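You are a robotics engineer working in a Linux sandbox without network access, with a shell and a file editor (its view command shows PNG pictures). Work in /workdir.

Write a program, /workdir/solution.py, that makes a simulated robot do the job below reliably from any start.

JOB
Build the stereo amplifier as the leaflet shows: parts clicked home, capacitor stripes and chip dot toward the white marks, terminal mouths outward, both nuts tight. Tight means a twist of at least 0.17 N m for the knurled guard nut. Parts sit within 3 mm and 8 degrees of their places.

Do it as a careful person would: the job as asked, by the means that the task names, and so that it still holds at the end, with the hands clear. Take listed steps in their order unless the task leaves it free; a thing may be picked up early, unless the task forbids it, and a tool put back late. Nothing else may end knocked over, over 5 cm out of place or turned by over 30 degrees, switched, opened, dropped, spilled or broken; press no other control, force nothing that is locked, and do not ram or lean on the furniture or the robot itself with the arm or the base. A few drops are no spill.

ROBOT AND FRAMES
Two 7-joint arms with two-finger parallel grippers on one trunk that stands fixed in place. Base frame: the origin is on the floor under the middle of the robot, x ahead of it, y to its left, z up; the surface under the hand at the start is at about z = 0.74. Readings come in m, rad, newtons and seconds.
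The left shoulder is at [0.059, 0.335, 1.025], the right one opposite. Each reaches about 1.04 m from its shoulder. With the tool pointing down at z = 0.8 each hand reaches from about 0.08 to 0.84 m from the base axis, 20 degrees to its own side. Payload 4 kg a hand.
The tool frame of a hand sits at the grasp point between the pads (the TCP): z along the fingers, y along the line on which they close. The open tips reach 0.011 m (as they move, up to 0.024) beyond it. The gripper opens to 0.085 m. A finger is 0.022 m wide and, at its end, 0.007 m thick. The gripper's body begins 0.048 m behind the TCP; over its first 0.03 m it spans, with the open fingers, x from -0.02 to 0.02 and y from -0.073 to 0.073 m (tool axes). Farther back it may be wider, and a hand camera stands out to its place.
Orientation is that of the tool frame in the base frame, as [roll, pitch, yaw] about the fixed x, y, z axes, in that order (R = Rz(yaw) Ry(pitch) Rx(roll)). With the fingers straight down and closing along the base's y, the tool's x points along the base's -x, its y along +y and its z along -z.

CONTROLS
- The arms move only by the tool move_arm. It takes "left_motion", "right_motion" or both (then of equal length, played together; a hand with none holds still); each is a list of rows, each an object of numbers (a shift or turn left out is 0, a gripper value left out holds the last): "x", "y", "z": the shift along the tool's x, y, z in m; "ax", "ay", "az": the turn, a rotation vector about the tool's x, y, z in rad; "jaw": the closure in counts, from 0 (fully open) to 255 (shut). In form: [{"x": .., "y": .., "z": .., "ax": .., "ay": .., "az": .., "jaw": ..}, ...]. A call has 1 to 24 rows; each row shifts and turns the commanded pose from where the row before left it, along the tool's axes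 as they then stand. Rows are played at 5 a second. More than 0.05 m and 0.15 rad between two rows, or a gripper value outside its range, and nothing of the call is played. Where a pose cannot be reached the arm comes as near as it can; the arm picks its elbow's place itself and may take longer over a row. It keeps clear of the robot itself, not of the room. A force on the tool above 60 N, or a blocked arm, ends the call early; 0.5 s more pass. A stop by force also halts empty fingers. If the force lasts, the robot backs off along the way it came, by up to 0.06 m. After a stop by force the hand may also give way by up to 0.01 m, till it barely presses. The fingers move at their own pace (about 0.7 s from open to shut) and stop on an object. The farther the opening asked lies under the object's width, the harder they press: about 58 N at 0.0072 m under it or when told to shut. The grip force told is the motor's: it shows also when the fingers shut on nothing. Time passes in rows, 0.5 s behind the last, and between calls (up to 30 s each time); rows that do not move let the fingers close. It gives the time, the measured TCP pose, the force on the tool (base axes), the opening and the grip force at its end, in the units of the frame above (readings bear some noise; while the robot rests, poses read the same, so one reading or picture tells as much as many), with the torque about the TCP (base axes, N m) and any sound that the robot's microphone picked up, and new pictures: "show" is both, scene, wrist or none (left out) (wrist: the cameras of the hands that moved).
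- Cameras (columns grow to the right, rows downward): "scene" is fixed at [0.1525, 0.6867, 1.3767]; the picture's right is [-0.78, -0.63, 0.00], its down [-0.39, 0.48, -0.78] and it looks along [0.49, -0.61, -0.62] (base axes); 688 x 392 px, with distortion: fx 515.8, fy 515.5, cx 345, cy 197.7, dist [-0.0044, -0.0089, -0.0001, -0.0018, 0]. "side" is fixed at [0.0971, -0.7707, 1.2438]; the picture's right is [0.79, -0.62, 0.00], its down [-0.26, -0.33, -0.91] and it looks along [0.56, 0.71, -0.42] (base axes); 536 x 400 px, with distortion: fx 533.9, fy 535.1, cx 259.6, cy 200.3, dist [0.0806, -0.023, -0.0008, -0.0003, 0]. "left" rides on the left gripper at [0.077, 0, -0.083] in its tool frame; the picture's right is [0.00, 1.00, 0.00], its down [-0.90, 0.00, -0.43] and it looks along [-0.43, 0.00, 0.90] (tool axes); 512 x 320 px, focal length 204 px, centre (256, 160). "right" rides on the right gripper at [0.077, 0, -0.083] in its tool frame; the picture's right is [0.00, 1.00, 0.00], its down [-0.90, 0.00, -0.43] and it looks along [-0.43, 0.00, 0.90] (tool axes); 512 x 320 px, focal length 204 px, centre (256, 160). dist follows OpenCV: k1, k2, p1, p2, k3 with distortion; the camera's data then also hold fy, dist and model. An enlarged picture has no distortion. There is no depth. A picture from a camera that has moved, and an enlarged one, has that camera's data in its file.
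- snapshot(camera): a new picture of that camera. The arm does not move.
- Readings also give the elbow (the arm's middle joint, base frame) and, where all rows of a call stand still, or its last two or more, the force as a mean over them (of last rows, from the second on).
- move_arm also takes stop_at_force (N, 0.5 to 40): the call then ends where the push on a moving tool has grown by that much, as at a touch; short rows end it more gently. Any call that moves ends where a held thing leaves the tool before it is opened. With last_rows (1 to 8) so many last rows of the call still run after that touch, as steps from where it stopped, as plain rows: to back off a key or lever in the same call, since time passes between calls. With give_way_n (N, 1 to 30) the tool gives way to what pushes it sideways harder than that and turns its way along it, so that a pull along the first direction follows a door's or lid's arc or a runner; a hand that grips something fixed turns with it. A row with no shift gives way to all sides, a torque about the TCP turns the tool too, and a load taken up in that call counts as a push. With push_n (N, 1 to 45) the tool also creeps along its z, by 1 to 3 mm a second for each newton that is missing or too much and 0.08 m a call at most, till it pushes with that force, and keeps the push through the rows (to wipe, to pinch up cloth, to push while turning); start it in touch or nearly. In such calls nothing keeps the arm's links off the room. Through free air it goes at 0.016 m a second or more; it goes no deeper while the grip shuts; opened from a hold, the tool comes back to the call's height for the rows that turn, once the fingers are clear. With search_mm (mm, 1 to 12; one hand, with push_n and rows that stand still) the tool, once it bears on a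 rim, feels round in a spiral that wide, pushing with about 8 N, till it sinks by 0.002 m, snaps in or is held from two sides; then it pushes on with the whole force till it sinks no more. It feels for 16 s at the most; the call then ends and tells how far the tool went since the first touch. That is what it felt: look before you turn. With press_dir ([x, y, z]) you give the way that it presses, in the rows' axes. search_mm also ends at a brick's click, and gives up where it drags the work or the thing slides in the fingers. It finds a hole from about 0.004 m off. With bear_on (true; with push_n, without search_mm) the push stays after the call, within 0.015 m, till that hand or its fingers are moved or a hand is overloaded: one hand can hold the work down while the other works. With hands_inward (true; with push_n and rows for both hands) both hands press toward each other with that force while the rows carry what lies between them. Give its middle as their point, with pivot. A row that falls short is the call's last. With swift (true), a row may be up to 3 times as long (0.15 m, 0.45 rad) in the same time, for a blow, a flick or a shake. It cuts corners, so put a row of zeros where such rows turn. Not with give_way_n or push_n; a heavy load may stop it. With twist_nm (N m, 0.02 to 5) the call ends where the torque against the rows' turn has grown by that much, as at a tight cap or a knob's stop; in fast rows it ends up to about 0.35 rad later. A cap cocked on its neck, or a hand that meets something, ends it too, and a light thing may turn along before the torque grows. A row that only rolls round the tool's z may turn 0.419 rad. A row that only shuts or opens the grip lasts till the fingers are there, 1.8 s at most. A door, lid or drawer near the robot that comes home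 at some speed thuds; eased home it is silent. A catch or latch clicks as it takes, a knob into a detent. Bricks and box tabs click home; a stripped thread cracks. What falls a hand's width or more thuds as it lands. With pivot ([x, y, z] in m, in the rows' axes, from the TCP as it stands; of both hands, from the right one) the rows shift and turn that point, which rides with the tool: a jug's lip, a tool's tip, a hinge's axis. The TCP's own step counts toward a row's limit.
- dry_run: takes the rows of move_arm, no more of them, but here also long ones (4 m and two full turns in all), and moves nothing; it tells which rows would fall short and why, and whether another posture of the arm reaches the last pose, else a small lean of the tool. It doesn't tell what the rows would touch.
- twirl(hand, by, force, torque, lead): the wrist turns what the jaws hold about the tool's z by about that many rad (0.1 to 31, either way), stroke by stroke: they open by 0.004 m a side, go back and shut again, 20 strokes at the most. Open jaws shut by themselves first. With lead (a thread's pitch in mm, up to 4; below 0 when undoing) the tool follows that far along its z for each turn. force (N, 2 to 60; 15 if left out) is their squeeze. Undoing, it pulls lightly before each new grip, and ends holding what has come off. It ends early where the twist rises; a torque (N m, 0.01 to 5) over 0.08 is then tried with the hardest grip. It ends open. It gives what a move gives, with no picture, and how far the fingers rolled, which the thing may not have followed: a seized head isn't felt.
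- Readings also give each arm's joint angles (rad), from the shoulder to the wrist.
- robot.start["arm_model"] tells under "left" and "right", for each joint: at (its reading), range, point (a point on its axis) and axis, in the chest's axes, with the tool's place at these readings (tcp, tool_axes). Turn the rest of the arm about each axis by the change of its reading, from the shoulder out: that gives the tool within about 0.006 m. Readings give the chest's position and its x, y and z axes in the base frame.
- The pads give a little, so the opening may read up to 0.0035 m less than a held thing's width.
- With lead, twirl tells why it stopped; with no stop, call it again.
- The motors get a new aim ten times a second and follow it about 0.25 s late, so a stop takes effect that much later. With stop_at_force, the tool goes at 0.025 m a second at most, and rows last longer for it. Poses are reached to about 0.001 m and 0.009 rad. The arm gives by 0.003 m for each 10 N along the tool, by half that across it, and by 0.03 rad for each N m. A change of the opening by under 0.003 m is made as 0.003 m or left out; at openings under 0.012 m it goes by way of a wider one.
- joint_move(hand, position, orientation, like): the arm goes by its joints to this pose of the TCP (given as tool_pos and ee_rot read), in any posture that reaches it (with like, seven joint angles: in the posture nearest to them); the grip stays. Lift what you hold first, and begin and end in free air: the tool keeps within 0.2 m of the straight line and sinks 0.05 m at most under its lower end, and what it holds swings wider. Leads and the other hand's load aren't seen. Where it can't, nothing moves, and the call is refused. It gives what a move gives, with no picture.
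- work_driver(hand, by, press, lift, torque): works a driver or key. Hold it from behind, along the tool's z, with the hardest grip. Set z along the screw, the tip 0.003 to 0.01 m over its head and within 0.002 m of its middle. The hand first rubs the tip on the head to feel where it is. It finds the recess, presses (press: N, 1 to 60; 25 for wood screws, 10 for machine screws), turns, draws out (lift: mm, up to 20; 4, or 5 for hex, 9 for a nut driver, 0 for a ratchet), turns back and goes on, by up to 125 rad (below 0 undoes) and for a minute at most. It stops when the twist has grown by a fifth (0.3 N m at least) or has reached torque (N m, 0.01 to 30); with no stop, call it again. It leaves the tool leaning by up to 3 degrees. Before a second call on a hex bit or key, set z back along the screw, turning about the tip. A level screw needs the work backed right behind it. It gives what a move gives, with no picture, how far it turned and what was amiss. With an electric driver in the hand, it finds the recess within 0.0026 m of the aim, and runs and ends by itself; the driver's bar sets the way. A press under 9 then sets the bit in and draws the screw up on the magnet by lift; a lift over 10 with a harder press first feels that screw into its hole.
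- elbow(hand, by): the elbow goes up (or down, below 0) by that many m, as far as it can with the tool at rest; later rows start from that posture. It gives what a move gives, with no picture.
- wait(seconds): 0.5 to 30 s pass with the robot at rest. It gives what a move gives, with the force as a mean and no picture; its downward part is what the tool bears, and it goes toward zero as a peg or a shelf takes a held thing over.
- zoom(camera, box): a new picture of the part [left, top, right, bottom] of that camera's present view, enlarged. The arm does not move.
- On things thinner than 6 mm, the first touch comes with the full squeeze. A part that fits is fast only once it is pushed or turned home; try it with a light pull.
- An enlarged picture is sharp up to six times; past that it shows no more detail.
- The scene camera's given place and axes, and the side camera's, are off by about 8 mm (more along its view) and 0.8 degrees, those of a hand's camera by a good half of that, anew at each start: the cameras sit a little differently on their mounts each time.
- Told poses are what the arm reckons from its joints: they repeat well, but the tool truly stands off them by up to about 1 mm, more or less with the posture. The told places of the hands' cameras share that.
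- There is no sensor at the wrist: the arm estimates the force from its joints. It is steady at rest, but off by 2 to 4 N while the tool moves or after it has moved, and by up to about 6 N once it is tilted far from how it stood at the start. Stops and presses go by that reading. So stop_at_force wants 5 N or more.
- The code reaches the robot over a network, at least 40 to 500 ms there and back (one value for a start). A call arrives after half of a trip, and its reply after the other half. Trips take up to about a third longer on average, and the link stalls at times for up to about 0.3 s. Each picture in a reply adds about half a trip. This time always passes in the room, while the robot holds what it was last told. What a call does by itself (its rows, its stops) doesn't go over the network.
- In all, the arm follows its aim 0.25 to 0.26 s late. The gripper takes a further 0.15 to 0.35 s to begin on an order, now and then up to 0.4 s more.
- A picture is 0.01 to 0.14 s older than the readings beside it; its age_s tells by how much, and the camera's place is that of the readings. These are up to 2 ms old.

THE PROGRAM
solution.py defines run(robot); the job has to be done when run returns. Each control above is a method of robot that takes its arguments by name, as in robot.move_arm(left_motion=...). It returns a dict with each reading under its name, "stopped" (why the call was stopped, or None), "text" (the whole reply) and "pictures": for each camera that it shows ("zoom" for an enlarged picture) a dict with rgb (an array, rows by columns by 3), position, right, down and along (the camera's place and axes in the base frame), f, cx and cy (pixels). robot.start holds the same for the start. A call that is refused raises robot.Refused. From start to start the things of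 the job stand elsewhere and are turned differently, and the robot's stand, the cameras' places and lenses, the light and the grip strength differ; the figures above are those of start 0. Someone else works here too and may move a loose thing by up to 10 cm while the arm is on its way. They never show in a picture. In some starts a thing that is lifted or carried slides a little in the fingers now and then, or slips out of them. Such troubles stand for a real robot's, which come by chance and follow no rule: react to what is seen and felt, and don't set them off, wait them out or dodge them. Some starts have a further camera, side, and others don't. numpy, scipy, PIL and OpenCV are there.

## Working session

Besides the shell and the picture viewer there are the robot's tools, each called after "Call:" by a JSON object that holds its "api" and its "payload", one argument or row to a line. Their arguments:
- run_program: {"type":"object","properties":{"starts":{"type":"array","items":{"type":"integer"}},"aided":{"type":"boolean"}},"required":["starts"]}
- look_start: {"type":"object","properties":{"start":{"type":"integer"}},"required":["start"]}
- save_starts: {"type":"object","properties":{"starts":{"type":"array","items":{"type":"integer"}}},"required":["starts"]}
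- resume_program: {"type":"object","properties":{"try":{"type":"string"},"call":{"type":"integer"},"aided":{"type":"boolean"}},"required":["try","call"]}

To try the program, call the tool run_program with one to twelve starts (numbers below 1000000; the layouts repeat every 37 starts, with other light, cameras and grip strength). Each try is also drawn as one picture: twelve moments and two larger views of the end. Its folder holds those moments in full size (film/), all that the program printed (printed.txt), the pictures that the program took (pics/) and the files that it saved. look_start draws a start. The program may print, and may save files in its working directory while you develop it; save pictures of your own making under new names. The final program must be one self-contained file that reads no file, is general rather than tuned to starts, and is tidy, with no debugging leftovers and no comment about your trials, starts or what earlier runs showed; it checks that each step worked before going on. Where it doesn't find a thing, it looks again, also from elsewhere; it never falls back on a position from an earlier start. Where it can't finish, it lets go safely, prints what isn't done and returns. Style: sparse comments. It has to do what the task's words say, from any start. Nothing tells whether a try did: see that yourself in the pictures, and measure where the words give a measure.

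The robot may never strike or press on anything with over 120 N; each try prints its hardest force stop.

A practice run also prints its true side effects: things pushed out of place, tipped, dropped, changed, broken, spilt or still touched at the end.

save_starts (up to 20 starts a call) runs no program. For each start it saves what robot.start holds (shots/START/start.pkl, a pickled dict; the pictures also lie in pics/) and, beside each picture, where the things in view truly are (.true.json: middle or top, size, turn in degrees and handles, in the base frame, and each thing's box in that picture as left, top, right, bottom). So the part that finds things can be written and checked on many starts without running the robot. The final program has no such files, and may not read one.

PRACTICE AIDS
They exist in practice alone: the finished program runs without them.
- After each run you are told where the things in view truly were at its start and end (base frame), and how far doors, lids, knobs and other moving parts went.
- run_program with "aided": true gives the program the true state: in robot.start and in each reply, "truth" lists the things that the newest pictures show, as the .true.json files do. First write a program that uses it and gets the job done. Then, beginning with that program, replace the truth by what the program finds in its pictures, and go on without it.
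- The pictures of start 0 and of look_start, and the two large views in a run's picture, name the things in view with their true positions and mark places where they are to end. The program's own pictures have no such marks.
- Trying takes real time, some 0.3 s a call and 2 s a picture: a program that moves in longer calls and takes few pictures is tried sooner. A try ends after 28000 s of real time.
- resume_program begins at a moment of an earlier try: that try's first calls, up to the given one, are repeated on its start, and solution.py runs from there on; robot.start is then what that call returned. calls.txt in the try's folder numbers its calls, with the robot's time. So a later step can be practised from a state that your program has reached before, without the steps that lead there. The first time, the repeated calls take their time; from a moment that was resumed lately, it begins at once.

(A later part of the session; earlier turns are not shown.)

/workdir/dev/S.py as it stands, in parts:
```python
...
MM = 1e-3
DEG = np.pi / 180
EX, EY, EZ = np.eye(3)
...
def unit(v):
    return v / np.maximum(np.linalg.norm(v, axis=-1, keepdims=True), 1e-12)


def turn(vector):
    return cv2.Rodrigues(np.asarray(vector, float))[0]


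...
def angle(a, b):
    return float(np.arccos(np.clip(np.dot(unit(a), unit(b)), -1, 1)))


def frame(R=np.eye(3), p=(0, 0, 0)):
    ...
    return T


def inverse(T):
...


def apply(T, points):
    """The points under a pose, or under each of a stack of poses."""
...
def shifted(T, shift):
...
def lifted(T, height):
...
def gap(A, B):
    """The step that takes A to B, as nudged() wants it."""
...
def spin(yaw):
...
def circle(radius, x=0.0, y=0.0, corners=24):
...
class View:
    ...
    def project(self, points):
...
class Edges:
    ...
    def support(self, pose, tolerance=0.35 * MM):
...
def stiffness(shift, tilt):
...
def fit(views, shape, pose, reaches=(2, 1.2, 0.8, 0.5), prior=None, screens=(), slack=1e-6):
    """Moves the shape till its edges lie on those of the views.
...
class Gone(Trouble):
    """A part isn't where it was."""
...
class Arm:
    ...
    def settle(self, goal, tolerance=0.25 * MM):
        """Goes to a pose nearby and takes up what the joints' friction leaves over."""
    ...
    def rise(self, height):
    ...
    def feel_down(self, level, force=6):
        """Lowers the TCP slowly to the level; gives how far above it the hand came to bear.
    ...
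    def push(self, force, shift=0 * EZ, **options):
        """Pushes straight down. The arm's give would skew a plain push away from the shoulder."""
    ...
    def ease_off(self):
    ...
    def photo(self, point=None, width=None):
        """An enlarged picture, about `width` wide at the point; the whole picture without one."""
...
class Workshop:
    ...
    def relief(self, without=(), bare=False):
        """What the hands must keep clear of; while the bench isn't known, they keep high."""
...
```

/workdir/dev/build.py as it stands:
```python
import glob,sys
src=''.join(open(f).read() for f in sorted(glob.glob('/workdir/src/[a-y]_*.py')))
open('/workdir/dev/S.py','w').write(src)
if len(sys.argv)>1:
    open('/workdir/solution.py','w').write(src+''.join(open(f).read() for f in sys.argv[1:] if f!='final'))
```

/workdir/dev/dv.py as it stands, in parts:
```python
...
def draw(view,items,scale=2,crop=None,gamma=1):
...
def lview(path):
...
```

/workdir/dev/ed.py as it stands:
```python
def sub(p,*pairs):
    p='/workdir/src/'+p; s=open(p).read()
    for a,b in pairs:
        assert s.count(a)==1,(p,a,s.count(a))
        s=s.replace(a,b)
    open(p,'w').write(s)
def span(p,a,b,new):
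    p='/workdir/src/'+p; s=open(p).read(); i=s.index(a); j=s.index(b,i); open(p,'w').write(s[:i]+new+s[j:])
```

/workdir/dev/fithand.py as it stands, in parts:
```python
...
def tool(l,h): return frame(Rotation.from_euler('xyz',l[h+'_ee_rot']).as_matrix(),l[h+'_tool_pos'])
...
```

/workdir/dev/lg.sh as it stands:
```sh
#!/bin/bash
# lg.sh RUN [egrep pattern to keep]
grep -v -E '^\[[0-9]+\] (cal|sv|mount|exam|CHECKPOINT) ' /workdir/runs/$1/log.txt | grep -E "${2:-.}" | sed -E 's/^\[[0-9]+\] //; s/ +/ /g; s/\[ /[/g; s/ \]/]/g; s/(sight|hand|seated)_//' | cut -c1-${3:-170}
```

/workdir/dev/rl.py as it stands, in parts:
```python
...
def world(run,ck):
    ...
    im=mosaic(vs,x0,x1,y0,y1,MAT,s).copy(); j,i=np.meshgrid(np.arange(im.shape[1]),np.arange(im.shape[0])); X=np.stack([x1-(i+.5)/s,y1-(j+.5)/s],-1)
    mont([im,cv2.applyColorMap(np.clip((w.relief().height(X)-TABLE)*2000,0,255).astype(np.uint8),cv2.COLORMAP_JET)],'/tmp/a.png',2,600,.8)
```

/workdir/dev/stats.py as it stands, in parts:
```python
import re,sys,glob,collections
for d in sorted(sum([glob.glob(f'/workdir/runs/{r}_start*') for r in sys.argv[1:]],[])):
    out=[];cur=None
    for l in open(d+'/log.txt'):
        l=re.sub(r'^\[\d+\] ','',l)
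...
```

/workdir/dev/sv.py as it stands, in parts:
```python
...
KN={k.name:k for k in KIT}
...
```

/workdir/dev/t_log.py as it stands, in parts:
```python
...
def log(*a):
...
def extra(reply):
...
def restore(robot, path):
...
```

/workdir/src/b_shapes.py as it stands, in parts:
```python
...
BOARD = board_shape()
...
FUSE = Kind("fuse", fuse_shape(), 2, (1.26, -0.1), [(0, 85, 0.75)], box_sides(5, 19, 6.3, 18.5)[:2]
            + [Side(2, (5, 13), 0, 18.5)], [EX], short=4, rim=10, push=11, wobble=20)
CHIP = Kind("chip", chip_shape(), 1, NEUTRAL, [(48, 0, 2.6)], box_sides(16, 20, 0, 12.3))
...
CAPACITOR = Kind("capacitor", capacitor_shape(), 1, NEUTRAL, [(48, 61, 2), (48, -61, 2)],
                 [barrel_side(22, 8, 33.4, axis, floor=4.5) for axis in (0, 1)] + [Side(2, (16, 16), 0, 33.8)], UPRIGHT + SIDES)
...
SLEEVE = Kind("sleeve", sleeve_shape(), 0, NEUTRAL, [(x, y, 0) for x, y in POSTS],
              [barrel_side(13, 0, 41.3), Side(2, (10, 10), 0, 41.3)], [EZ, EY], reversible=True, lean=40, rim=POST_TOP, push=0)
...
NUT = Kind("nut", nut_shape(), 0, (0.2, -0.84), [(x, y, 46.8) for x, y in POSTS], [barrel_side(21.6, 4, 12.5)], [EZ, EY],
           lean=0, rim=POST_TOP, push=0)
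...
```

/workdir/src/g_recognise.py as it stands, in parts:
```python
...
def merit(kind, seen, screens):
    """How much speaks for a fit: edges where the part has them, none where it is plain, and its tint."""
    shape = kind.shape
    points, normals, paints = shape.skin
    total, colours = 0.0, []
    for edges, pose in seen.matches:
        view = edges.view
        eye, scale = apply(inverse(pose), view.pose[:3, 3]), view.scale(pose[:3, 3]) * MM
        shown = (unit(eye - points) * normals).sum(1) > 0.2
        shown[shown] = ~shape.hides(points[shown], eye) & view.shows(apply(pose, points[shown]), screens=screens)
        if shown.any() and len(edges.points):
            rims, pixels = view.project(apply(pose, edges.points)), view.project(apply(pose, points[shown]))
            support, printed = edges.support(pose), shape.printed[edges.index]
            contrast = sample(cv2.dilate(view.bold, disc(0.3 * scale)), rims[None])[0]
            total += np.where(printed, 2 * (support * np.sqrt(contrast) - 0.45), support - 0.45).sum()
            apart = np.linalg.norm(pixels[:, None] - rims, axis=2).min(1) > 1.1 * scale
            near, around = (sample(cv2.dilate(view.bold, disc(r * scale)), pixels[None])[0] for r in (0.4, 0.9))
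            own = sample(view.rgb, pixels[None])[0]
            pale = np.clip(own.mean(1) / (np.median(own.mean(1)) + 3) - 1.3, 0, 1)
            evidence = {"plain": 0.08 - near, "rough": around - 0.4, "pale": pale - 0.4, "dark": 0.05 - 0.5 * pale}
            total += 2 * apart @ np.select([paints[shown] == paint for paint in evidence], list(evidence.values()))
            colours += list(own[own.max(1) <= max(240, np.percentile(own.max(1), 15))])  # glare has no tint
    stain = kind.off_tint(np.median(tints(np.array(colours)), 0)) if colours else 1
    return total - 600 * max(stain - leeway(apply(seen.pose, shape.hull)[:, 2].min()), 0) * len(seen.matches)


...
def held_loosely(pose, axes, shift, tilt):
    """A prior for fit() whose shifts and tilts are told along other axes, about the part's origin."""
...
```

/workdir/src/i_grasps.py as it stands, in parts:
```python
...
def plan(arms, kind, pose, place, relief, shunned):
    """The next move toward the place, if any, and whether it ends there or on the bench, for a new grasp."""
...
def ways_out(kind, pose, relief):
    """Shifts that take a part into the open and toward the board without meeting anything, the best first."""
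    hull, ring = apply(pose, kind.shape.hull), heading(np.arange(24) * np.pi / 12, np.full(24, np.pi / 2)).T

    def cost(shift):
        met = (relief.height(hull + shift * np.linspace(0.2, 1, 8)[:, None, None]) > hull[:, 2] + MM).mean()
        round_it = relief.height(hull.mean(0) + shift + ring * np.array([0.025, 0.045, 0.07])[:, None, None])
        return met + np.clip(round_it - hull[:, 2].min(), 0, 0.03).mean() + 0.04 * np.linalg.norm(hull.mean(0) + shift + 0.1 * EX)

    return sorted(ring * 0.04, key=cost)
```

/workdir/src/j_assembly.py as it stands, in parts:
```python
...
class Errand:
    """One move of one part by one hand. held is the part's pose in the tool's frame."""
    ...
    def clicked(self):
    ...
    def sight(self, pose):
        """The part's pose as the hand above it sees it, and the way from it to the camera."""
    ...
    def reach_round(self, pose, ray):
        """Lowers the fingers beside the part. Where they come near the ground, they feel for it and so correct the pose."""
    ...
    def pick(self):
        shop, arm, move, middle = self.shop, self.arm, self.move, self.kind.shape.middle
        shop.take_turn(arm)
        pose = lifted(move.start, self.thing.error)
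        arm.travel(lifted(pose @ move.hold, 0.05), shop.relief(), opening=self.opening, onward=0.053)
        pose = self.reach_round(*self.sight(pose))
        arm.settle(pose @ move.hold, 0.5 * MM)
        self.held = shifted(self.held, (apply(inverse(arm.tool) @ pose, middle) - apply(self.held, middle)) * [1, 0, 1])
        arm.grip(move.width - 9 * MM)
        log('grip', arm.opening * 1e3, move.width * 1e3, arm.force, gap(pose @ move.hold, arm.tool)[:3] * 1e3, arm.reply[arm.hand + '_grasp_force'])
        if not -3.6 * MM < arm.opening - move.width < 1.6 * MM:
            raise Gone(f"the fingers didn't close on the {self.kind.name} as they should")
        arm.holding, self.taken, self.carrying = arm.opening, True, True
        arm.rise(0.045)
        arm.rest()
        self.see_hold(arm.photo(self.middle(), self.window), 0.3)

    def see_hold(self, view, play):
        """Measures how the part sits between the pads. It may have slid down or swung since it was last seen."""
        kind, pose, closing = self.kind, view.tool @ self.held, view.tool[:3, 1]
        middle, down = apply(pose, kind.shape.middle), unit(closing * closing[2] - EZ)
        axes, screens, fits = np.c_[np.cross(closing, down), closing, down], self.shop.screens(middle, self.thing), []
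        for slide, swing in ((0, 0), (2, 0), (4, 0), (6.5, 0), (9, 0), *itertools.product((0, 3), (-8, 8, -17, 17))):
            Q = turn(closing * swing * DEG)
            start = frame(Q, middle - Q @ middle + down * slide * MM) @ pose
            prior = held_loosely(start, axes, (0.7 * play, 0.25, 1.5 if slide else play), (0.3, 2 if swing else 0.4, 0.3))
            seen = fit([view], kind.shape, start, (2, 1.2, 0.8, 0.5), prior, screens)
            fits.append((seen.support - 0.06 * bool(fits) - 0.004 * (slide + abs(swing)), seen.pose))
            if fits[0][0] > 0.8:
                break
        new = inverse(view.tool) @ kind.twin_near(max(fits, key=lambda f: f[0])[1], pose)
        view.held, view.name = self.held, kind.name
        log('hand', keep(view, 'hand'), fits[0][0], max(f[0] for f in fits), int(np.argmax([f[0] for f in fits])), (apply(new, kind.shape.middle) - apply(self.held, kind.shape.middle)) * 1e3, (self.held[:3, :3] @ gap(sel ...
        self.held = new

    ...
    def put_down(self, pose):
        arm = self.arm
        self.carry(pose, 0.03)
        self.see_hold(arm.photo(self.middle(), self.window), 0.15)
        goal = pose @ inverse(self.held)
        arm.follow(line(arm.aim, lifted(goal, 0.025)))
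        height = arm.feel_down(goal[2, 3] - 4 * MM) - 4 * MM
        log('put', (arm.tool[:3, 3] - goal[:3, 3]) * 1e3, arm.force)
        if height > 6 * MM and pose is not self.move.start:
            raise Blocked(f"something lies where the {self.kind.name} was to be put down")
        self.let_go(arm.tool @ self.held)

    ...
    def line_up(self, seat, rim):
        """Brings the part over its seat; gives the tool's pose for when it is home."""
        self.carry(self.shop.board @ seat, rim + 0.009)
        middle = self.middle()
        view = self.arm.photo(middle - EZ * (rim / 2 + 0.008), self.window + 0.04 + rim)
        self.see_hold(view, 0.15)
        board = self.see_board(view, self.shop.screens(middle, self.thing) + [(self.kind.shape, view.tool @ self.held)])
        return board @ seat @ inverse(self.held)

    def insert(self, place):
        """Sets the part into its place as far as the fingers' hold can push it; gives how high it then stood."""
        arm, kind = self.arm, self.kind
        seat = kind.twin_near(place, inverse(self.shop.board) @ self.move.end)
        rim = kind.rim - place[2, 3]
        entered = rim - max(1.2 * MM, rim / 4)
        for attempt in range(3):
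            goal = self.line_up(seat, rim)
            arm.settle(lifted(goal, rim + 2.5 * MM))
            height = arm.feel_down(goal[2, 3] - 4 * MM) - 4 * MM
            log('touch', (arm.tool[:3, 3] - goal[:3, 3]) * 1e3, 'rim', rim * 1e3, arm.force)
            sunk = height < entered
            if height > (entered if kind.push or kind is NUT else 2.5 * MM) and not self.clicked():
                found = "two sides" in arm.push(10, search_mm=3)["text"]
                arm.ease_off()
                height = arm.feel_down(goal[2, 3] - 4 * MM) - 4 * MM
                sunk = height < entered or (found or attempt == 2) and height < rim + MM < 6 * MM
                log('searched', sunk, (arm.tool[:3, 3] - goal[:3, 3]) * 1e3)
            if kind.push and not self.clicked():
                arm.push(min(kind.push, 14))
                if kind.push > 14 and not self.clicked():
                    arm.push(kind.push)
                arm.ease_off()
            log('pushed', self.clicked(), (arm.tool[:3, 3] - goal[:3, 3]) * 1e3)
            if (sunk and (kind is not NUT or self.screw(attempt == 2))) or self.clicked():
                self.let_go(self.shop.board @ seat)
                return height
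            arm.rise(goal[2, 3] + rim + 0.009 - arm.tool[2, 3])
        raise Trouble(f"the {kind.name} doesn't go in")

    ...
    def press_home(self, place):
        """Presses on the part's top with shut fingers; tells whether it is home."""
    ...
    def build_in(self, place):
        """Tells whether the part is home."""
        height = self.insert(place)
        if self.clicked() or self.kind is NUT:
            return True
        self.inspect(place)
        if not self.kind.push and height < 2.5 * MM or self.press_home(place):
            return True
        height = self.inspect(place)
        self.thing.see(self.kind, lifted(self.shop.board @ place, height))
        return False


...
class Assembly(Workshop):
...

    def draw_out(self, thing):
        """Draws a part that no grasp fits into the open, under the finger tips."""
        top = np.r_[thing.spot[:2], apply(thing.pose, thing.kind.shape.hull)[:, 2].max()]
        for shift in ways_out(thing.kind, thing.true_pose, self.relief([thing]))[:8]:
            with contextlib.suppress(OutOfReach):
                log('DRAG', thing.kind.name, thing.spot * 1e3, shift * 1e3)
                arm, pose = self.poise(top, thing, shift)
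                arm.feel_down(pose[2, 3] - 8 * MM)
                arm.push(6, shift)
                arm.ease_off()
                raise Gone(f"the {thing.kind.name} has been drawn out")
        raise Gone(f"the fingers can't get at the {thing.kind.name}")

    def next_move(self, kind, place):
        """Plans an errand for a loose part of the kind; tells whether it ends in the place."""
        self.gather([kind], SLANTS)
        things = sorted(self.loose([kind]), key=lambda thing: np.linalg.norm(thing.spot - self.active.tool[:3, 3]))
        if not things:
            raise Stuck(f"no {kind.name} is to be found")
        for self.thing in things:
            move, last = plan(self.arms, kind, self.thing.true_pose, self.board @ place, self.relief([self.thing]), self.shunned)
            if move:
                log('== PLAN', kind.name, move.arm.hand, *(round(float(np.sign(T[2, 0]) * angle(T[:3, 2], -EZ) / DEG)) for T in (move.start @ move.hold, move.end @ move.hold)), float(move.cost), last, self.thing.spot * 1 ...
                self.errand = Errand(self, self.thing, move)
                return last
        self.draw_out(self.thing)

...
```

```bash
cd /workdir/dev; cat > q.py <<'E'
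from ed import *
sub('g_recognise.py',
('''            colours += list(own[own.max(1) <= max(240, np.percentile(own.max(1), 15))])  # glare has no tint''',
'''            glare = own.max(1) > max(0.8 * view.rgb.max(), np.percentile(own.max(1), 15))
            colours += list(own[~glare])'''))
sub('j_assembly.py',
('''        pose = lifted(move.start, self.thing.error)
''','''        pose = lifted(move.start, 0.4 * self.thing.error)
'''),
('''        pose = self.reach_round(*self.sight(pose))
''','''        pose, ray = self.sight(pose)
        pose = self.reach_round(pose, ray)
'''),
('''        self.see_hold(arm.photo(self.middle(), self.window), 0.3)
''','''        self.see_hold(arm.photo(self.middle(), self.window), ray)
'''),
('''        self.see_hold(arm.photo(self.middle(), self.window), 0.15)
''','''        self.see_hold(arm.photo(self.middle(), self.window))
'''),
('''        self.see_hold(view, 0.15)
''','''        self.see_hold(view)
'''))
span('j_assembly.py','    def see_hold(',"        new = inverse(view.tool)",'''    def see_hold(self, view, ray=None):
        """Measures how the part sits between the pads. It may have slid down or swung since it was last seen.

        Just after the pick it may also be off along the ray on which it was sighted, or have rolled between the pads.
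        """
        kind, pose, closing = self.kind, view.tool @ self.held, view.tool[:3, 1]
        middle, fits = apply(pose, kind.shape.middle), []
        screens = self.shop.screens(middle, self.thing)
        starts = [(-EZ, 0, 0, 0.15)] if ray is None else [(ray, far, 0, 0.6) for far in (0, -2, 2)]
        starts += [(-EZ, far, 0, 1.5) for far in (2, 4, 6.5, 9)]
        starts += [(-EZ, far, swing, 0.3 + 0.4 * far) for far in (0, 3) for swing in (-8, 8, -17, 17)]
        for way, far, swing, play in starts:
            way, Q = unit(way - closing * (way @ closing)), turn(closing * swing * DEG)
            start = frame(Q, middle - Q @ middle + way * far * MM) @ pose
            _, stiff = held_loosely(start, np.c_[np.cross(closing, way), closing, way], (0.12 if ray is None else 0.25, 0.25, play),
                                    (0.3, 2 if swing else 0.4, 0.3))
            loose = [1, 1, 1, 1, 1, 0.08 if ray is not None and kind is CAPACITOR else 1]
            seen = fit([view], kind.shape, start, (2, 1.2, 0.8, 0.5), (start, stiff * np.outer(loose, loose)), screens)
            fits.append((seen.support - 0.06 * bool(fits) * (way[2] < 0 or 0.3) - 0.004 * (abs(far) + abs(swing)), seen.pose))
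            if fits[0][0] > 0.8:
                break
''')
E
python3 q.py; python3 build.py; cat > hold.py <<'E'
"""hold.py RUN..: replays the first in-hand fits"""
from rl import *
import sv,re,S
S.log=lambda *a:OUT.append(a); S.keep=lambda *a:''
class Sh:
    def screens(s,*a): return []
for d in sorted(sum([glob.glob(f'/workdir/runs/{r}_start*') for r in sys.argv[2:]],[])):
    last=None
    for l in open(d+'/log.txt'):
        if m:=re.search(r'sight (sight_\d+)',l): last=m[1]
        if (m:=re.search(r'hand (hand_\d+) (.*)',l)) and last:
            s,v=lview(f'{d}/{last}.pkl'),lview(f'{d}/{m[1]}.pkl'); last=None
            if not re.search(sys.argv[1],v.name): continue
            e=Errand.__new__(Errand); e.kind=sv.KN[v.name]; e.held=h=v.held; e.shop=Sh(); e.thing=None; e.arm=v; OUT=[]
            e.see_hold(v,s.pose[:3,3]-apply(s.held,e.kind.shape.middle))
            print(d[-2:],m[1][5:],v.name[:5],re.sub(' +',' ',m[2])[:42].ljust(42),'->',*(f'{x:.2f}' if isinstance(x,float) else x for x in OUT[0][2:-1]),'yaw %.1f'%(gap(h,e.held)[5]/DEG))
E
python3 hold.py 'sleeve|capac' 016
```

```text
12 017 capac 0.71 0.71 0 [-0.6 -0.1 -0.3] 0.47 22.00    -> 0.74 0.74 0 [-0.9 -0.2  0.4] 0.95 yaw -0.9
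12 019 capac 0.84 0.84 0 [-0.4 0.3 -0.2] 0.28 33.90     -> 0.85 0.85 0 [-0.5  0.3  0. ] 0.41 yaw 0.4
12 021 capac 0.83 0.83 0 [-0.3 -0.1 0.2] 0.09 22.00     -> 0.83 0.83 0 [-0.4 -0.1  0.5] 0.18 yaw 0.0
12 025 sleev 0.84 0.84 0 [-0.4 -0. -0.5] 0.06 11.90     -> 0.84 0.84 0 [-0.4 -0.  -0.5] 0.03 yaw 0.0
12 027 sleev 0.74 0.74 0 [ 0.3 -0. 0.2] -0.56 12.80     -> 0.74 0.74 1 [-0.7 -0.2  1.8] 0.10 yaw -0.0
18 018 capac 0.79 0.79 0 [0.3 0. 0.8] 0.62 22.10        -> 0.80 0.80 0 [-0.2 -0.   1.5] 0.43 yaw 0.2
18 020 capac 0.85 0.85 0 [ 0.3 -0. 0.6] -0.03 22.10     -> 0.85 0.85 0 [0.1 0.  0.7] -0.04 yaw 0.9
18 022 capac 0.72 0.72 0 [ 0.7 -0.1 0.5] -1.05 21.60    -> 0.73 0.82 3 [0.7 0.  1.2] 0.21 yaw 8.9
18 024 capac 0.80 0.80 0 [-0.8 -0. -0.4] 0.07 22.10     -> 0.82 0.82 0 [-1.2 -0.   0. ] 0.11 yaw 0.1
18 028 sleev 0.59 0.59 0 [-1.1 -0.1 -1.3] -0.98 12.00   -> 0.70 0.70 0 [-0.8 -0.1 -2. ] -0.74 yaw 0.0
18 030 sleev 0.55 0.55 0 [-0.9 -0.3 -0.5] -1.34 12.80   -> 0.56 0.70 2 [ 0.3 -0.2 -3.2] -0.75 yaw -0.0
18 032 sleev 0.72 0.72 0 [-0.7 -0.1 -0.7] 0.36 12.00    -> 0.75 0.75 0 [-0.9 -0.1 -0.5] 0.24 yaw 0.0
20 017 capac 0.71 0.71 0 [-0.1 0.1 0.4] 0.09 22.00      -> 0.78 0.78 0 [-0.9  0.   1.7] -0.14 yaw -1.0
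20 019 capac 0.73 0.73 0 [-0.1 0. 0.6] 0.01 22.00       -> 0.80 0.80 0 [-0.7  0.1  1.7] 0.19 yaw 0.4
20 021 capac 0.69 0.69 0 [0.1 0. 0.3] 0.15 22.00        -> 0.80 0.80 0 [-1.2 -0.   1.8] 0.04 yaw -0.8
20 023 capac 0.84 0.84 0 [ 0.5 -0.1 0.5] -0.11 22.00    -> 0.84 0.84 0 [ 0.5 -0.1  0.6] -0.08 yaw -0.2
20 027 sleev 0.72 0.72 0 [-0.3 0.2 -0.4] -0.28 12.70    -> 0.73 0.73 0 [-0.2  0.2 -0.6] -0.29 yaw -0.0
20 029 sleev 0.78 0.78 0 [ 0.6 -0.2 0.6] -0.41 12.40    -> 0.79 0.79 0 [ 0.4 -0.2  0.9] -0.28 yaw -0.0
24 021 capac 0.60 0.60 0 [ 0.2 -0.1 0.4] 0.32 22.10     -> 0.67 0.69 1 [-1.5 -0.   2.3] 0.50 yaw -0.6
24 023 capac 0.80 0.80 0 [-0.1 -0.1 -0.5] 0.06 22.10    -> 0.84 0.84 0 [-0.  -0.  -0.6] 0.04 yaw 0.8
24 025 capac 0.69 0.69 0 [-0.5 -0.1 -0.2] 1.19 22.10    -> 0.75 0.77 2 [-0.6  0.  -1. ] -0.17 yaw 1.2
24 027 capac 0.80 0.80 0 [-0.4 0.1 -0.1] -0.10 22.10    -> 0.80 0.80 0 [-0.6  0.1  0.1] -0.09 yaw -0.7
24 031 capac 0.78 0.78 0 [-0. -0.1 0.2] 0.05 22.10      -> 0.78 0.78 0 [-0.1 -0.1  0.3] 0.08 yaw 0.1
24 035 sleev 0.85 0.85 0 [-0.1 -0. -0.2] 0.04 12.50     -> 0.85 0.85 0 [-0.1 -0.  -0.3] 0.01 yaw 0.0
24 037 sleev 0.40 0.51 9 [-2.4 0.1 5.6] -5.92 12.50     -> 0.42 0.60 2 [ 0.4 -0.1 -2.4] 0.65 yaw -0.0
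24 039 sleev 0.75 0.75 0 [-0.5 -0.1 -0.5] 0.10 12.50    -> 0.75 0.75 0 [-0.6 -0.1 -0.4] 0.11 yaw -0.0
28 018 capac 0.72 0.72 0 [-0. 0. 0.5] -0.04 22.10       -> 0.78 0.78 0 [-0.9  0.   1.4] -0.16 yaw 0.2
28 020 capac 0.78 0.78 0 [-0. 0.1 0.7] -0.03 22.10      -> 0.79 0.79 0 [-0.3  0.1  1. ] 0.06 yaw 0.1
28 022 capac 0.81 0.81 0 [0.1 0.4 0.7] 0.53 34.10       -> 0.82 0.82 0 [-0.2  0.3  1.1] 0.95 yaw 0.9
28 024 capac 0.77 0.77 0 [ 0.2 -0.4 0.6] -0.38 22.10    -> 0.80 0.80 0 [-0.2 -0.3  1.4] 0.13 yaw 0.3
28 028 sleev 0.81 0.81 0 [0.2 0.2 0.2] -0.14 12.70      -> 0.81 0.81 0 [0.  0.2 0.4] -0.03 yaw -0.0
28 030 sleev 0.74 0.74 0 [ 0. -0.3 0. ] 0.39 12.50      -> 0.74 0.74 0 [ 0.2 -0.3 -0.2] 0.34 yaw 0.0
32 017 capac 0.73 0.73 0 [-0.1 -0.3 0.3] -0.29 22.00    -> 0.75 0.75 0 [-0.5 -0.3  0.8] -0.35 yaw -0.2
32 019 capac 0.73 0.73 0 [-0.3 -0.1 0. ] -0.30 22.00    -> 0.78 0.78 0 [-1.  -0.1  0.8] -0.32 yaw -0.4
32 021 capac 0.78 0.78 0 [-0.3 -0.1 0.4] -0.05 22.00    -> 0.81 0.81 0 [-0.7 -0.1  1.1] 0.08 yaw -0.1
32 025 sleev 0.73 0.73 0 [-0.7 -0.2 -0.7] -0.68 12.00   -> 0.73 0.73 0 [-0.8 -0.2 -0.7] -0.67 yaw 0.0
32 027 sleev 0.70 0.70 0 [-0.8 -0.2 -0.8] 0.96 12.70    -> 0.73 0.73 0 [-0.9 -0.2 -0.9] 0.63 yaw 0.0
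t7 017 capac 0.60 0.60 0 [ 0.2 -0. 0.5] -0.17 21.90     -> 0.72 0.72 0 [-1.1 -0.   1.8] -0.09 yaw 1.2
t7 019 capac 0.74 0.74 0 [-0.3 0.1 -0.3] 0.17 21.90     -> 0.75 0.75 0 [-0.3  0.1 -0.3] 0.16 yaw 0.7
t7 021 capac 0.61 0.61 0 [0.3 0.2 0.6] 0.69 21.90       -> 0.62 0.64 1 [-1.1  0.   2.4] 0.74 yaw 0.1
t7 023 capac 0.46 0.46 0 [ 0. -0. -0.1] 0.29 21.90      -> 0.48 0.48 0 [ 0.5 -0.1 -0.9] 0.10 yaw -0.1
t7 027 sleev 0.69 0.69 0 [0. 0.1 0.1] -0.11 12.90       -> 0.70 0.70 0 [-0.1  0.1  0.2] -0.05 yaw 0.0
t7 029 sleev 0.73 0.73 0 [-0.5 -0.2 -0.7] -0.46 12.00   -> 0.73 0.73 0 [-0.5 -0.2 -0.8] -0.47 yaw 0.0
```

```bash
cd /workdir/dev; cat > q.py <<'E'
from rl import *
import sv
T=[]
w=world('016_start24','p8')
for a in ('hand_028','hand_032'):
    v=lview(f'/workdir/runs/016_start24/{a}.pkl'); k=sv.KN[v.name]
    mid=apply(v.tool@v.held,k.shape.middle); scr=w.screens(mid)+[(k.shape,v.tool@v.held)]
    seen=fit([v],BOARD,w.board,(2.5,1.5,.8,.5),(w.board,stiffness(MM,.1*DEG)),scr[2:]); print(seen.support, gap(w.board,seen.pose)*1e3, gap(seen.pose@CAPACITOR.places[1],v.tool@v.held)/np.repeat([MM,DEG],3))
    s2=fit([v],BOARD,seen.pose,(1.5,.8,.5),(w.board,stiffness(2*MM,1*DEG)),scr[2:]); print(s2.support, gap(w.board,s2.pose)/np.repeat([MM,DEG],3))
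    e,p=seen.matches[0]; im=cv2.resize((255*(v.rgb[...,::-1]/255.)**.6).astype(np.uint8),None,fx=2,fy=2,interpolation=cv2.INTER_CUBIC)
    for q,u in zip(v.project(apply(p,e.points)),e.support(p)): cv2.circle(im,tuple(np.rint(q*2+.5).astype(int)),1,(0,255,0) if u>.5 else (0,0,255),-1)
    T.append(im)
cv2.imwrite('/tmp/a.png',np.vstack(T))
E
python3 q.py
```

```text
0.6987448835552023 [-0.6 -0.6  0.6  0.3  1.6  0.9] [ 0.5 -1.3 12.6 -0.2  0.1 -0.2]
0.7015631403459889 [-0.6 -0.5  0.7  0.1 -0.2 -0. ]
0.8164781665026098 [-0.1  0.1  0.3  0.9  0.4  0.8] [ 1.3  0.3 13.  -0.3 -0.1 -0. ]
0.8180850258757495 [-0.1  0.1  0.3  0.1  0.   0.1]
```

View /tmp/a.png

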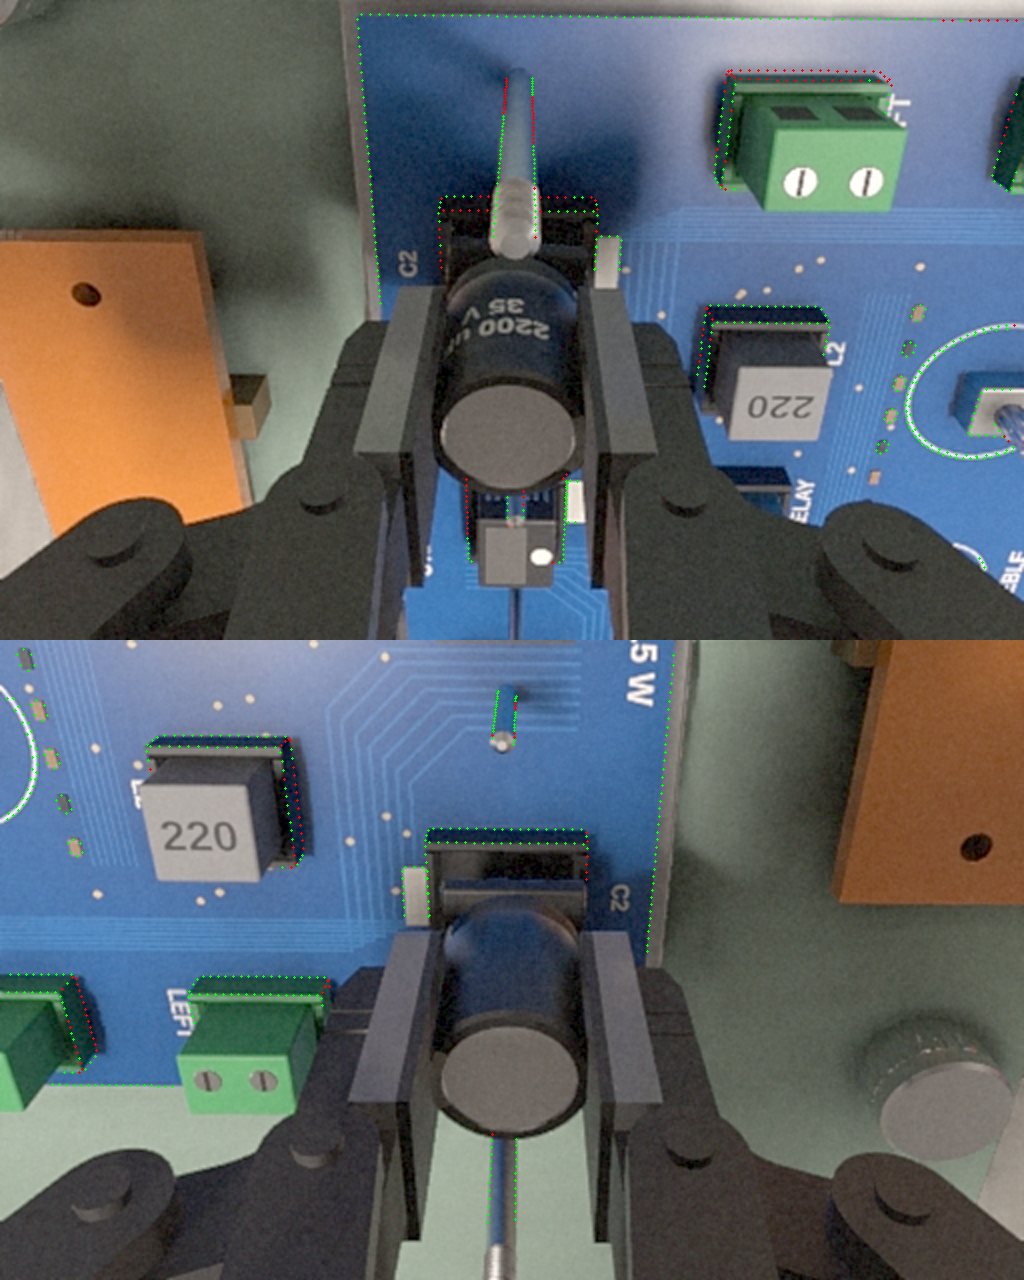

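```bash
cd /workdir/dev; for s in 18 28; do ./lg.sh 016_start$s '' 260 | grep -B10 -A18 -m1 'searched False' | grep -E 'PLAN|hand|board|touch|search|pushed'; done
```

```text
hand 011 0.83 0.83 0 [-0.4 -0.1 -0.3] 0.01 20.00
hand 012 0.74 0.74 0 [-0.1 -0. 0.] -0.20 20.00
board 0.81 252 [1. 0.4 1.2] [0. 0. 0.1] 0.00
touch [-0.9 0.2 3.4] rim 3.80 [-1.4 0.1 -0.4]
 push 10 {'search_mm': 3} [-52.2 -109.8 35.5] F [2.9 2.5 5.9] the right tool went since the first touch: [-0.0023, -0.0018, -0.0006]
searched False [-3.3 -1.5 3.]
pushed False [-3.4 -1.7 2.9]
hand 013 0.50 0.53 10 [1.5 -0.3 -0.7] 6.70 20.00
board 0.81 266 [1. 0.5 1.] [-0. 0. 0.1] 0.00
touch [0. -0.2 6.5] rim 3.80 [-0.6 1.4 0.3]
 push 10 {'search_mm': 3} [-49.9 -107. 37.1] F [0.6 1.3 7.5] the right tool went since the first touch: [-0.0008, -0.0003, -0.0021] | stopped in row 6 (right hand): it sank and bears again, or is held from two sides; the commanded pose is now the measured one
searched True [-1.5 -1. 3.9]
pushed True [-1.6 -0.4 2.2]
hand 011 0.79 0.79 0 [-0.3 -0.3 -0.2] -0.04 19.90
hand 012 0.79 0.79 0 [-0.1 -0.1 0.] 0.09 19.90
board 0.81 285 [0.9 0.1 0.3] [-0. 0. 0.2] 0.00
touch [-0.9 0.8 3.2] rim 3.80 [-1.7 0.8 1.3]
 push 10 {'search_mm': 3} [-51.7 -109.4 34.4] F [1.8 2. 6.2] the right tool went since the first touch: [-0.002, -0.0013, -0.0002]
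searched False [-3. -0.4 3.4]
pushed False [-2.6 -0.5 2.8]
hand 013 0.65 0.65 0 [0.2 0.1 0.1] -0.25 19.90
board 0.81 283 [0.9 -0. 0.4] [-0. 0.1 0.1] 0.00
touch [-0.1 -0.5 4.8] rim 3.80 [-0.2 0.8 -0.6]
 push 10 {'search_mm': 3} [-49.8 -109.8 33.8] F [0.6 0.1 7.] the right tool went since the first touch: [-0.0011, -0.0004, -0.0024] | stopped in row 6 (right hand): it sank and bears again, or is held from two sides; the commanded pose is now the measured one
searched True [-1.3 -1.2 2.3]
pushed False [-1.3 -1. 2.2]
board 0.80 192 [0.6 -0.2 0.4] [0. -0. 0.2] 0.00
```

```bash
cd /workdir/dev; cat > q.py <<'E'
from ed import *
span('j_assembly.py','''        for attempt in range(3):
            goal = self.line_up''',"            log('pushed'",'''        for attempt, twist in enumerate(np.array([0, 0.7, -0.7]) * MM / kind.shape.radius):
            goal, strayed = self.line_up(seat @ frame(spin(twist)), rim), False
            arm.settle(lifted(goal, rim + 2.5 * MM))
            height = arm.feel_down(goal[2, 3] - 4 * MM) - 4 * MM
            log('touch', (arm.tool[:3, 3] - goal[:3, 3]) * 1e3, 'rim', rim * 1e3, arm.force)
            sunk = height < entered
            if height > (entered if kind.push or kind is NUT else 2.5 * MM) and not self.clicked():
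                found = "two sides" in arm.push(10, search_mm=3)["text"]
                arm.ease_off()
                height = arm.feel_down(goal[2, 3] - 4 * MM) - 4 * MM
                strayed = np.linalg.norm((arm.tool - goal)[:2, 3]) > 5 * MM
                sunk = height < entered or (found or attempt == 2) and not strayed and height < rim + MM < 6 * MM
                log('searched', sunk, (arm.tool[:3, 3] - goal[:3, 3]) * 1e3)
            if kind.push and (sunk or not strayed) and not self.clicked():
                arm.push(min(kind.push, 14))
                if kind.push > 14 and not self.clicked():
                    arm.push(kind.push)
                arm.ease_off()
''')
sub('j_assembly.py',
('''        if not self.kind.push and height < 2.5 * MM or self.press_home(place):''',
'''        if self.kind is SLEEVE or not self.kind.push and height < 2.5 * MM or self.press_home(place):'''),
('''        top = np.r_[thing.spot[:2], apply(thing.pose, thing.kind.shape.hull)[:, 2].max()]
        for shift in ways_out(thing.kind, thing.true_pose, self.relief([thing]))[:8]:
''','''        kind, relief = thing.kind, self.relief([thing])
        top = np.r_[thing.spot[:2], apply(thing.pose, kind.shape.hull)[:, 2].max()]
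        shifts = ways_out(kind, thing.true_pose, relief)[:16]
        helpful = (s for s in shifts if plan(self.arms, kind, shifted(thing.true_pose, s), place, relief, self.shunned)[0])
        for shift in itertools.chain(helpful, shifts):
'''),
('def draw_out(self, thing):','def draw_out(self, thing, place):'),
('self.draw_out(self.thing)','self.draw_out(self.thing, self.board @ place)'),
('''raise Gone(f"the {thing.kind.name} has been drawn out")
        raise Gone(f"the fingers can't get at the {thing.kind.name}")''','''raise Gone(f"the {kind.name} has been drawn out")
        raise Gone(f"the fingers can't get at the {kind.name}")'''))
sub('i_grasps.py',('return sorted(ring * 0.04, key=cost)','return sorted([*ring * 0.04, *ring[::2] * 0.07], key=cost)'))
E
python3 q.py; python3 build.py; cat > q.py <<'E'
from rl import *
import time
w=world('016_start29','p1'); t=[t for t in w.things if t.kind is FUSE][0]
sg=lambda T:np.sign(T[2,0])*angle(T[:3,2],-EZ)/DEG
m,last=plan(w.arms,FUSE,t.true_pose,FUSE.places[0],w.relief([t]),[]); print(m and (m.arm.hand,sg(m.start@m.hold),sg(m.end@m.hold),m.width,m.cost,m.hold[:3,3]*1e3),last)
for s in ways_out(FUSE,t.true_pose,w.relief([t]))[:16]:
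    t0=time.time(); m,last=plan(w.arms,FUSE,shifted(t.true_pose,s),FUSE.places[0],w.relief([t]),[]); print(s*1e3,m and (round(sg(m.start@m.hold)),m.width),round(time.time()-t0,1),end='; ')
E
python3 q.py; echo; grep -n 'search_mm' ../runs/016_start24/calls.txt | cut -c1-200 | head; head -3 ../runs/016_start24/calls.txt | cut -c1-200; ./lg.sh 016_start24 CKPT | sed -n 8,10p
```

```text
('left', np.float64(20.000000000000234), np.float64(19.999999999999993), np.float64(0.0185), np.float64(4.8003170946745275), array([-25. ,  -1.1,   9.2])) False
[28.3 28.3  0. ] (20, np.float64(0.0185)) 1.3; [34.6 20.   0. ] (50, np.float64(0.0185)) 1.3; [20.  34.6  0. ] (20, np.float64(0.0185)) 1.3; [10.4 38.6  0. ] (20, np.float64(0.0185)) 1.3; [35.  60.6  0. ] (20, np.float64(0.0185)) 1.2; [60.6 35.   0. ] (30, np.float64(0.0185)) 1.3; [-10.4  38.6   0. ] (20, np.float64(0.0185)) 1.2; [38.6 10.4  0. ] (50, np.float64(0.0185)) 1.3; [ 0. 40.  0.] (20, np.float64(0.0185)) 1.3; [40.  0.  0.] None 0.3; [ 0. 70.  0.] (20, np.float64(0.0185)) 1.4; [-20.   34.6   0. ] (10, np.float64(0.0185)) 1.4; [70.  0.  0.] None 0.2; [-20.  -34.6   0. ] (-10, np.float64(0.0185)) 1.3; [ 38.6 -10.4   0. ] None 0.2; [ 34.6 -20.    0. ] None 0.2; 
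1 0.1 s snapshot
2 0.4 s snapshot
3 0.8 s dry_run
CKPT p7 time 896.40 cpu 48.19 MB 235
CKPT p8 time 997.10 cpu 54.50 MB 235
CKPT p9 time 1233.30 cpu 67.62 MB 235
```

```bash
cd /workdir/dev; sed -i 's/Side(2, (5, 13), 0, 18.5)/Side(2, (1.5, 14), 0, 18.5)/' ../src/b_shapes.py; python3 build.py; python3 q.py | head -1; awk '$2>997 && $2<1233 {if ($2-p>9) print prev; p=$2; prev=$0}' ../runs/016_start24/calls.txt; awk '$2>1070 && $2<1125' ../runs/016_start24/calls.txt | tr '\n' ';'
```

```text
('left', np.float64(20.000000000000234), np.float64(19.999999999999993), np.float64(0.0185), np.float64(8.066782015303385), array([-25.1,  -2.7,   9.2])) False

777 1152.8 s move_arm
726 1070.9 s move_arm;727 1072.0 s move_arm;728 1073.1 s move_arm;729 1074.2 s move_arm;730 1076.3 s move_arm;731 1077.4 s move_arm;732 1078.6 s wait;733 1078.8 s zoom;734 1079.3 s dry_run;735 1084.6 s move_arm;736 1085.8 s wait;737 1086.0 s zoom;738 1088.0 s move_arm;739 1089.0 s move_arm;740 1090.2 s move_arm;741 1091.3 s move_arm;742 1092.7 s move_arm;743 1093.9 s move_arm;744 1101.4 s move_arm;745 1103.3 s move_arm;746 1104.6 s move_arm;747 1106.5 s move_arm;748 1108.5 s move_arm;749 1110.3 s move_arm;750 1111.2 s move_arm;751 1111.5 s dry_run;752 1113.4 s move_arm;753 1114.7 s wait;754 1115.0 s zoom;755 1116.9 s move_arm;756 1118.0 s move_arm;757 1119.1 s move_arm;758 1120.2 s move_arm;759 1121.5 s move_arm;760 1122.8 s move_arm;
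```

```bash
cd /workdir/dev; cat > t_res.py <<'E'

def run(robot):
    w = restore(robot, '/workdir/runs/016_start24/p8.ck'); a = w.arms[1]; a.aim = a.tool; T0 = a.tool.copy()
    log('start', T0[:3, 3] * 1e3)
    for skew, tw, r in ((.25, 0, 3), (0, 0, 3), (.12, 0, 3), (0, 2, 3), (0, -2, 3), (.25, 2, 3), (.25, -2, 3), (0, 0, 2)):
        a.rise(0.005); T = frame(spin(tw * DEG) @ T0[:3, :3], T0[:3, 3])
        a.settle(lifted(T, 0.003)); a.feel_down(T0[2, 3] - 6 * MM); p = a.tool[:3, 3].copy()
        way = a.tool[:3, :3].T @ unit(skew * unit((a.shoulder - a.tool[:3, 3]) * [1, 1, 0]) - EZ); t = a.reply['time_s']
        reply = a.play([a.aim] * 6, push_n=10, press_dir=way.tolist(), search_mm=r)
        log('EXP', skew, tw, r, 'touch', (p - T0[:3, 3]) * 1e3, 'end', (a.tool[:3, 3] - T0[:3, 3]) * 1e3, a.force, reply['time_s'] - t, extra(reply)[:150])
        a.ease_off()
E
python3 build.py t_log.py t_res.py
```

```text
(no output)
```

Call:
{"api": "resume_program", "payload": {
  "try": "016_start24",
  "call": 743
}}

```text
start 24: the program ran to its end; ended at 1262 s after 74 calls; force stops 0; side effects: ka cap1 is still touched; picture: runs/017_start24/film.png
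truly, at the start (base frame, m): amplifier chassis middle [0.621, 0.0, 0.787], turned -90.0 degrees; spacer sleeve middle [0.499, -0.057, 0.761], turned -88.0 degrees; spacer sleeve middle [0.838, -0.327, 0.761], turned 55.0 degrees; heat sink middle [0.477, 0.199, 0.751], turned 31.0 degrees; guard plate middle [0.756, 0.0, 0.762], turned -90.0 degrees; amplifier chip middle [0.512, 0.414, 0.746], turned -168.0 degrees; relay middle [0.497, 0.072, 0.748], turned -28.0 degrees; blade fuse middle [0.766, 0.282, 0.751], turned 42.0 degrees; smoothing capacitor middle [0.444, 0.416, 0.751], turned 15.0 degrees; output choke middle [0.65, 0.44, 0.747], turned 131.0 degrees; terminal block middle [0.699, -0.295, 0.755], turned -168.0 degrees; small tone knob middle [0.768, -0.358, 0.756], turned 75.0 degrees; knurled guard nut middle [0.616, -0.431, 0.746], turned -85.0 degrees; smoothing capacitor middle [0.628, 0.218, 0.759], turned 133.0 degrees; output choke middle [0.559, 0.198, 0.755], turned 150.0 degrees; terminal block middle [0.819, -0.442, 0.747], turned 73.0 degrees
truly, at the end (base frame, m): amplifier chassis middle [0.622, 0.0, 0.787], turned -90.0 degrees; spacer sleeve middle [0.499, -0.057, 0.761], turned -88.0 degrees; spacer sleeve middle [0.838, -0.327, 0.761], turned 55.0 degrees; heat sink middle [0.477, 0.199, 0.751], turned 31.0 degrees; guard plate middle [0.756, 0.0, 0.762], turned -90.0 degrees; amplifier chip middle [0.67, -0.046, 0.777], turned -90.0 degrees; relay middle [0.622, -0.045, 0.778], turned 90.0 degrees; blade fuse middle [0.622, 0.04, 0.778], turned 90.0 degrees; smoothing capacitor middle [0.673, -0.116, 0.791], turned -96.0 degrees; output choke middle [0.622, -0.087, 0.777], turned 0.0 degrees; terminal block middle [0.622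, -0.135, 0.779], turned -89.0 degrees; small tone knob middle [0.768, -0.358, 0.756], turned 75.0 degrees; knurled guard nut middle [0.616, -0.431, 0.746], turned -85.0 degrees; smoothing capacitor middle [0.67, 0.015, 0.787], turned -90.0 degrees; output choke middle [0.622, -0.003, 0.777], turned 90.0 degrees; terminal block middle [0.572, -0.135, 0.779], turned -90.0 degrees
```

```bash
cd /workdir/dev; ./lg.sh 017_start24 'EXP|start' 250
```

```text
start [47.9 -61.9 41.6]
EXP 0.25 0 3 touch [0.7 0.6 0.3] end [-2.2 0.6 -0.7] [-1. -0.4 10.] 7.70 the right tool went since the first touch: [-0.0026, 0.0002, -0.0009] | stopped in row 6 (right hand): it sank and bears again, or is held from two si
EXP 0 0 3 touch [-0. -0.7 0.1] end [-1.8 0.6 -1.6] [-2. -1.4 9.1] 9.10 the right tool went since the first touch: [-0.0021, 0.0011, -0.0018] | stopped in row 6 (right hand): it sank and bears again, or is held from two si
EXP 0.12 0 3 touch [-0.9 -0.2 -0.7] end [-7.4 -3.5 0.5] [-1. -1.1 8.7] 7.10 the right tool went since the first touch: [-0.0065, -0.0035, 0.0008]
EXP 0 2 3 touch [-0.3 -0.5 -0.5] end [-3.6 -2. -0.1] [-1. -1.7 9.3] 8.00 the right tool went since the first touch: [-0.0033, -0.0014, 0.0003] | stopped in row 6 (right hand): it sank and bears again, or is held from two si
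EXP 0 -2 3 touch [0.2 0.4 0.1] end [-0.9 -9.4 -0.2] [-1. -1.8 9.4] 12.30 the right tool went since the first touch: [-0.0009, -0.0097, -0.0002]
EXP 0.25 2 3 touch [-0.3 0.1 -0.6] end [-1.7 0.5 -2.2] [-1.7 -1.3 9.8] 12.30 the right tool went since the first touch: [-0.0011, 0.0005, -0.0015] | stopped in row 6 (right hand): it sank and bears again, or is held from two si
EXP 0.25 -2 3 touch [-0.7 0.1 -1.] end [-3.9 -9.9 -1.1] [-1. -1.4 9.8] 10.90 the right tool went since the first touch: [-0.003, -0.0099, -0.0002]
EXP 0 0 2 touch [0.4 0.3 -1.1] end [-0.9 0.7 -2.] [-2.2 -1. 9.6] 17.50 the right tool went since the first touch: [-0.0014, 0.0005, -0.0009]
```

```bash
cd /workdir/dev; cat > q.py <<'E'
from rl import *
import sv
T=[]
v=lview(f'/workdir/runs/016_start24/hand_027.pkl'); k=CAPACITOR; P=v.tool@v.held
best=[]
for yaw in (-6,-3,0,3,6):
  for dz in (-1,0,1):
    st=lifted(P@frame(spin(yaw*DEG)),dz*MM); s=fit([v],k.shape,st,(1.2,.8,.5),held_loosely(st,np.eye(3),(1,1,1),(1,1,4))); best.append(s)
    print(round(s.support,2),gap(P,s.pose)/np.repeat([MM,DEG],3))
s=max(best,key=lambda s:s.support); c=apply(P,EZ*.006)
T=[cv2.resize(draw(v,I,5,(c,.018),.6),(600,600),interpolation=cv2.INTER_AREA) for I in ([],[(k.shape,s.pose)])]
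cv2.imwrite('/tmp/a.png',np.hstack(T))
E
python3 q.py
```

```text
0.75 [ 0.2  0.4 -0.  -0.1 -0.6 -2.8]
0.8 [-0.1  0.7 -0.1  0.2 -0.1 -0.9]
0.8 [-0.1  0.7 -0.1  0.2 -0.1 -0.9]
0.69 [-0.2 -2.1  1.1 -2.5  0.2 -0.8]
0.8 [-0.1  0.7 -0.1  0.2 -0.1 -0.8]
0.8 [-0.1  0.7 -0.1  0.2 -0.1 -0.8]
0.7 [-0.2 -2.1  1.2 -2.5  0.3 -0.5]
0.8 [-0.1  0.7 -0.1  0.2 -0.1 -0.8]
0.8 [-0.1  0.7 -0.1  0.2 -0.1 -0.8]
0.69 [-0.3 -2.2  1.3 -2.4  0.4 -0.2]
0.8 [-0.1  0.7 -0.1  0.2 -0.1 -0.8]
0.8 [-0.1  0.7 -0.1  0.2 -0.1 -0.7]
0.65 [-0.5 -0.3  0.5 -0.6  0.6  2.2]
0.8 [-0.1  0.7 -0.1  0.2 -0.1 -0.7]
0.79 [-0.1  0.7 -0.1  0.2 -0.1 -0.7]
```

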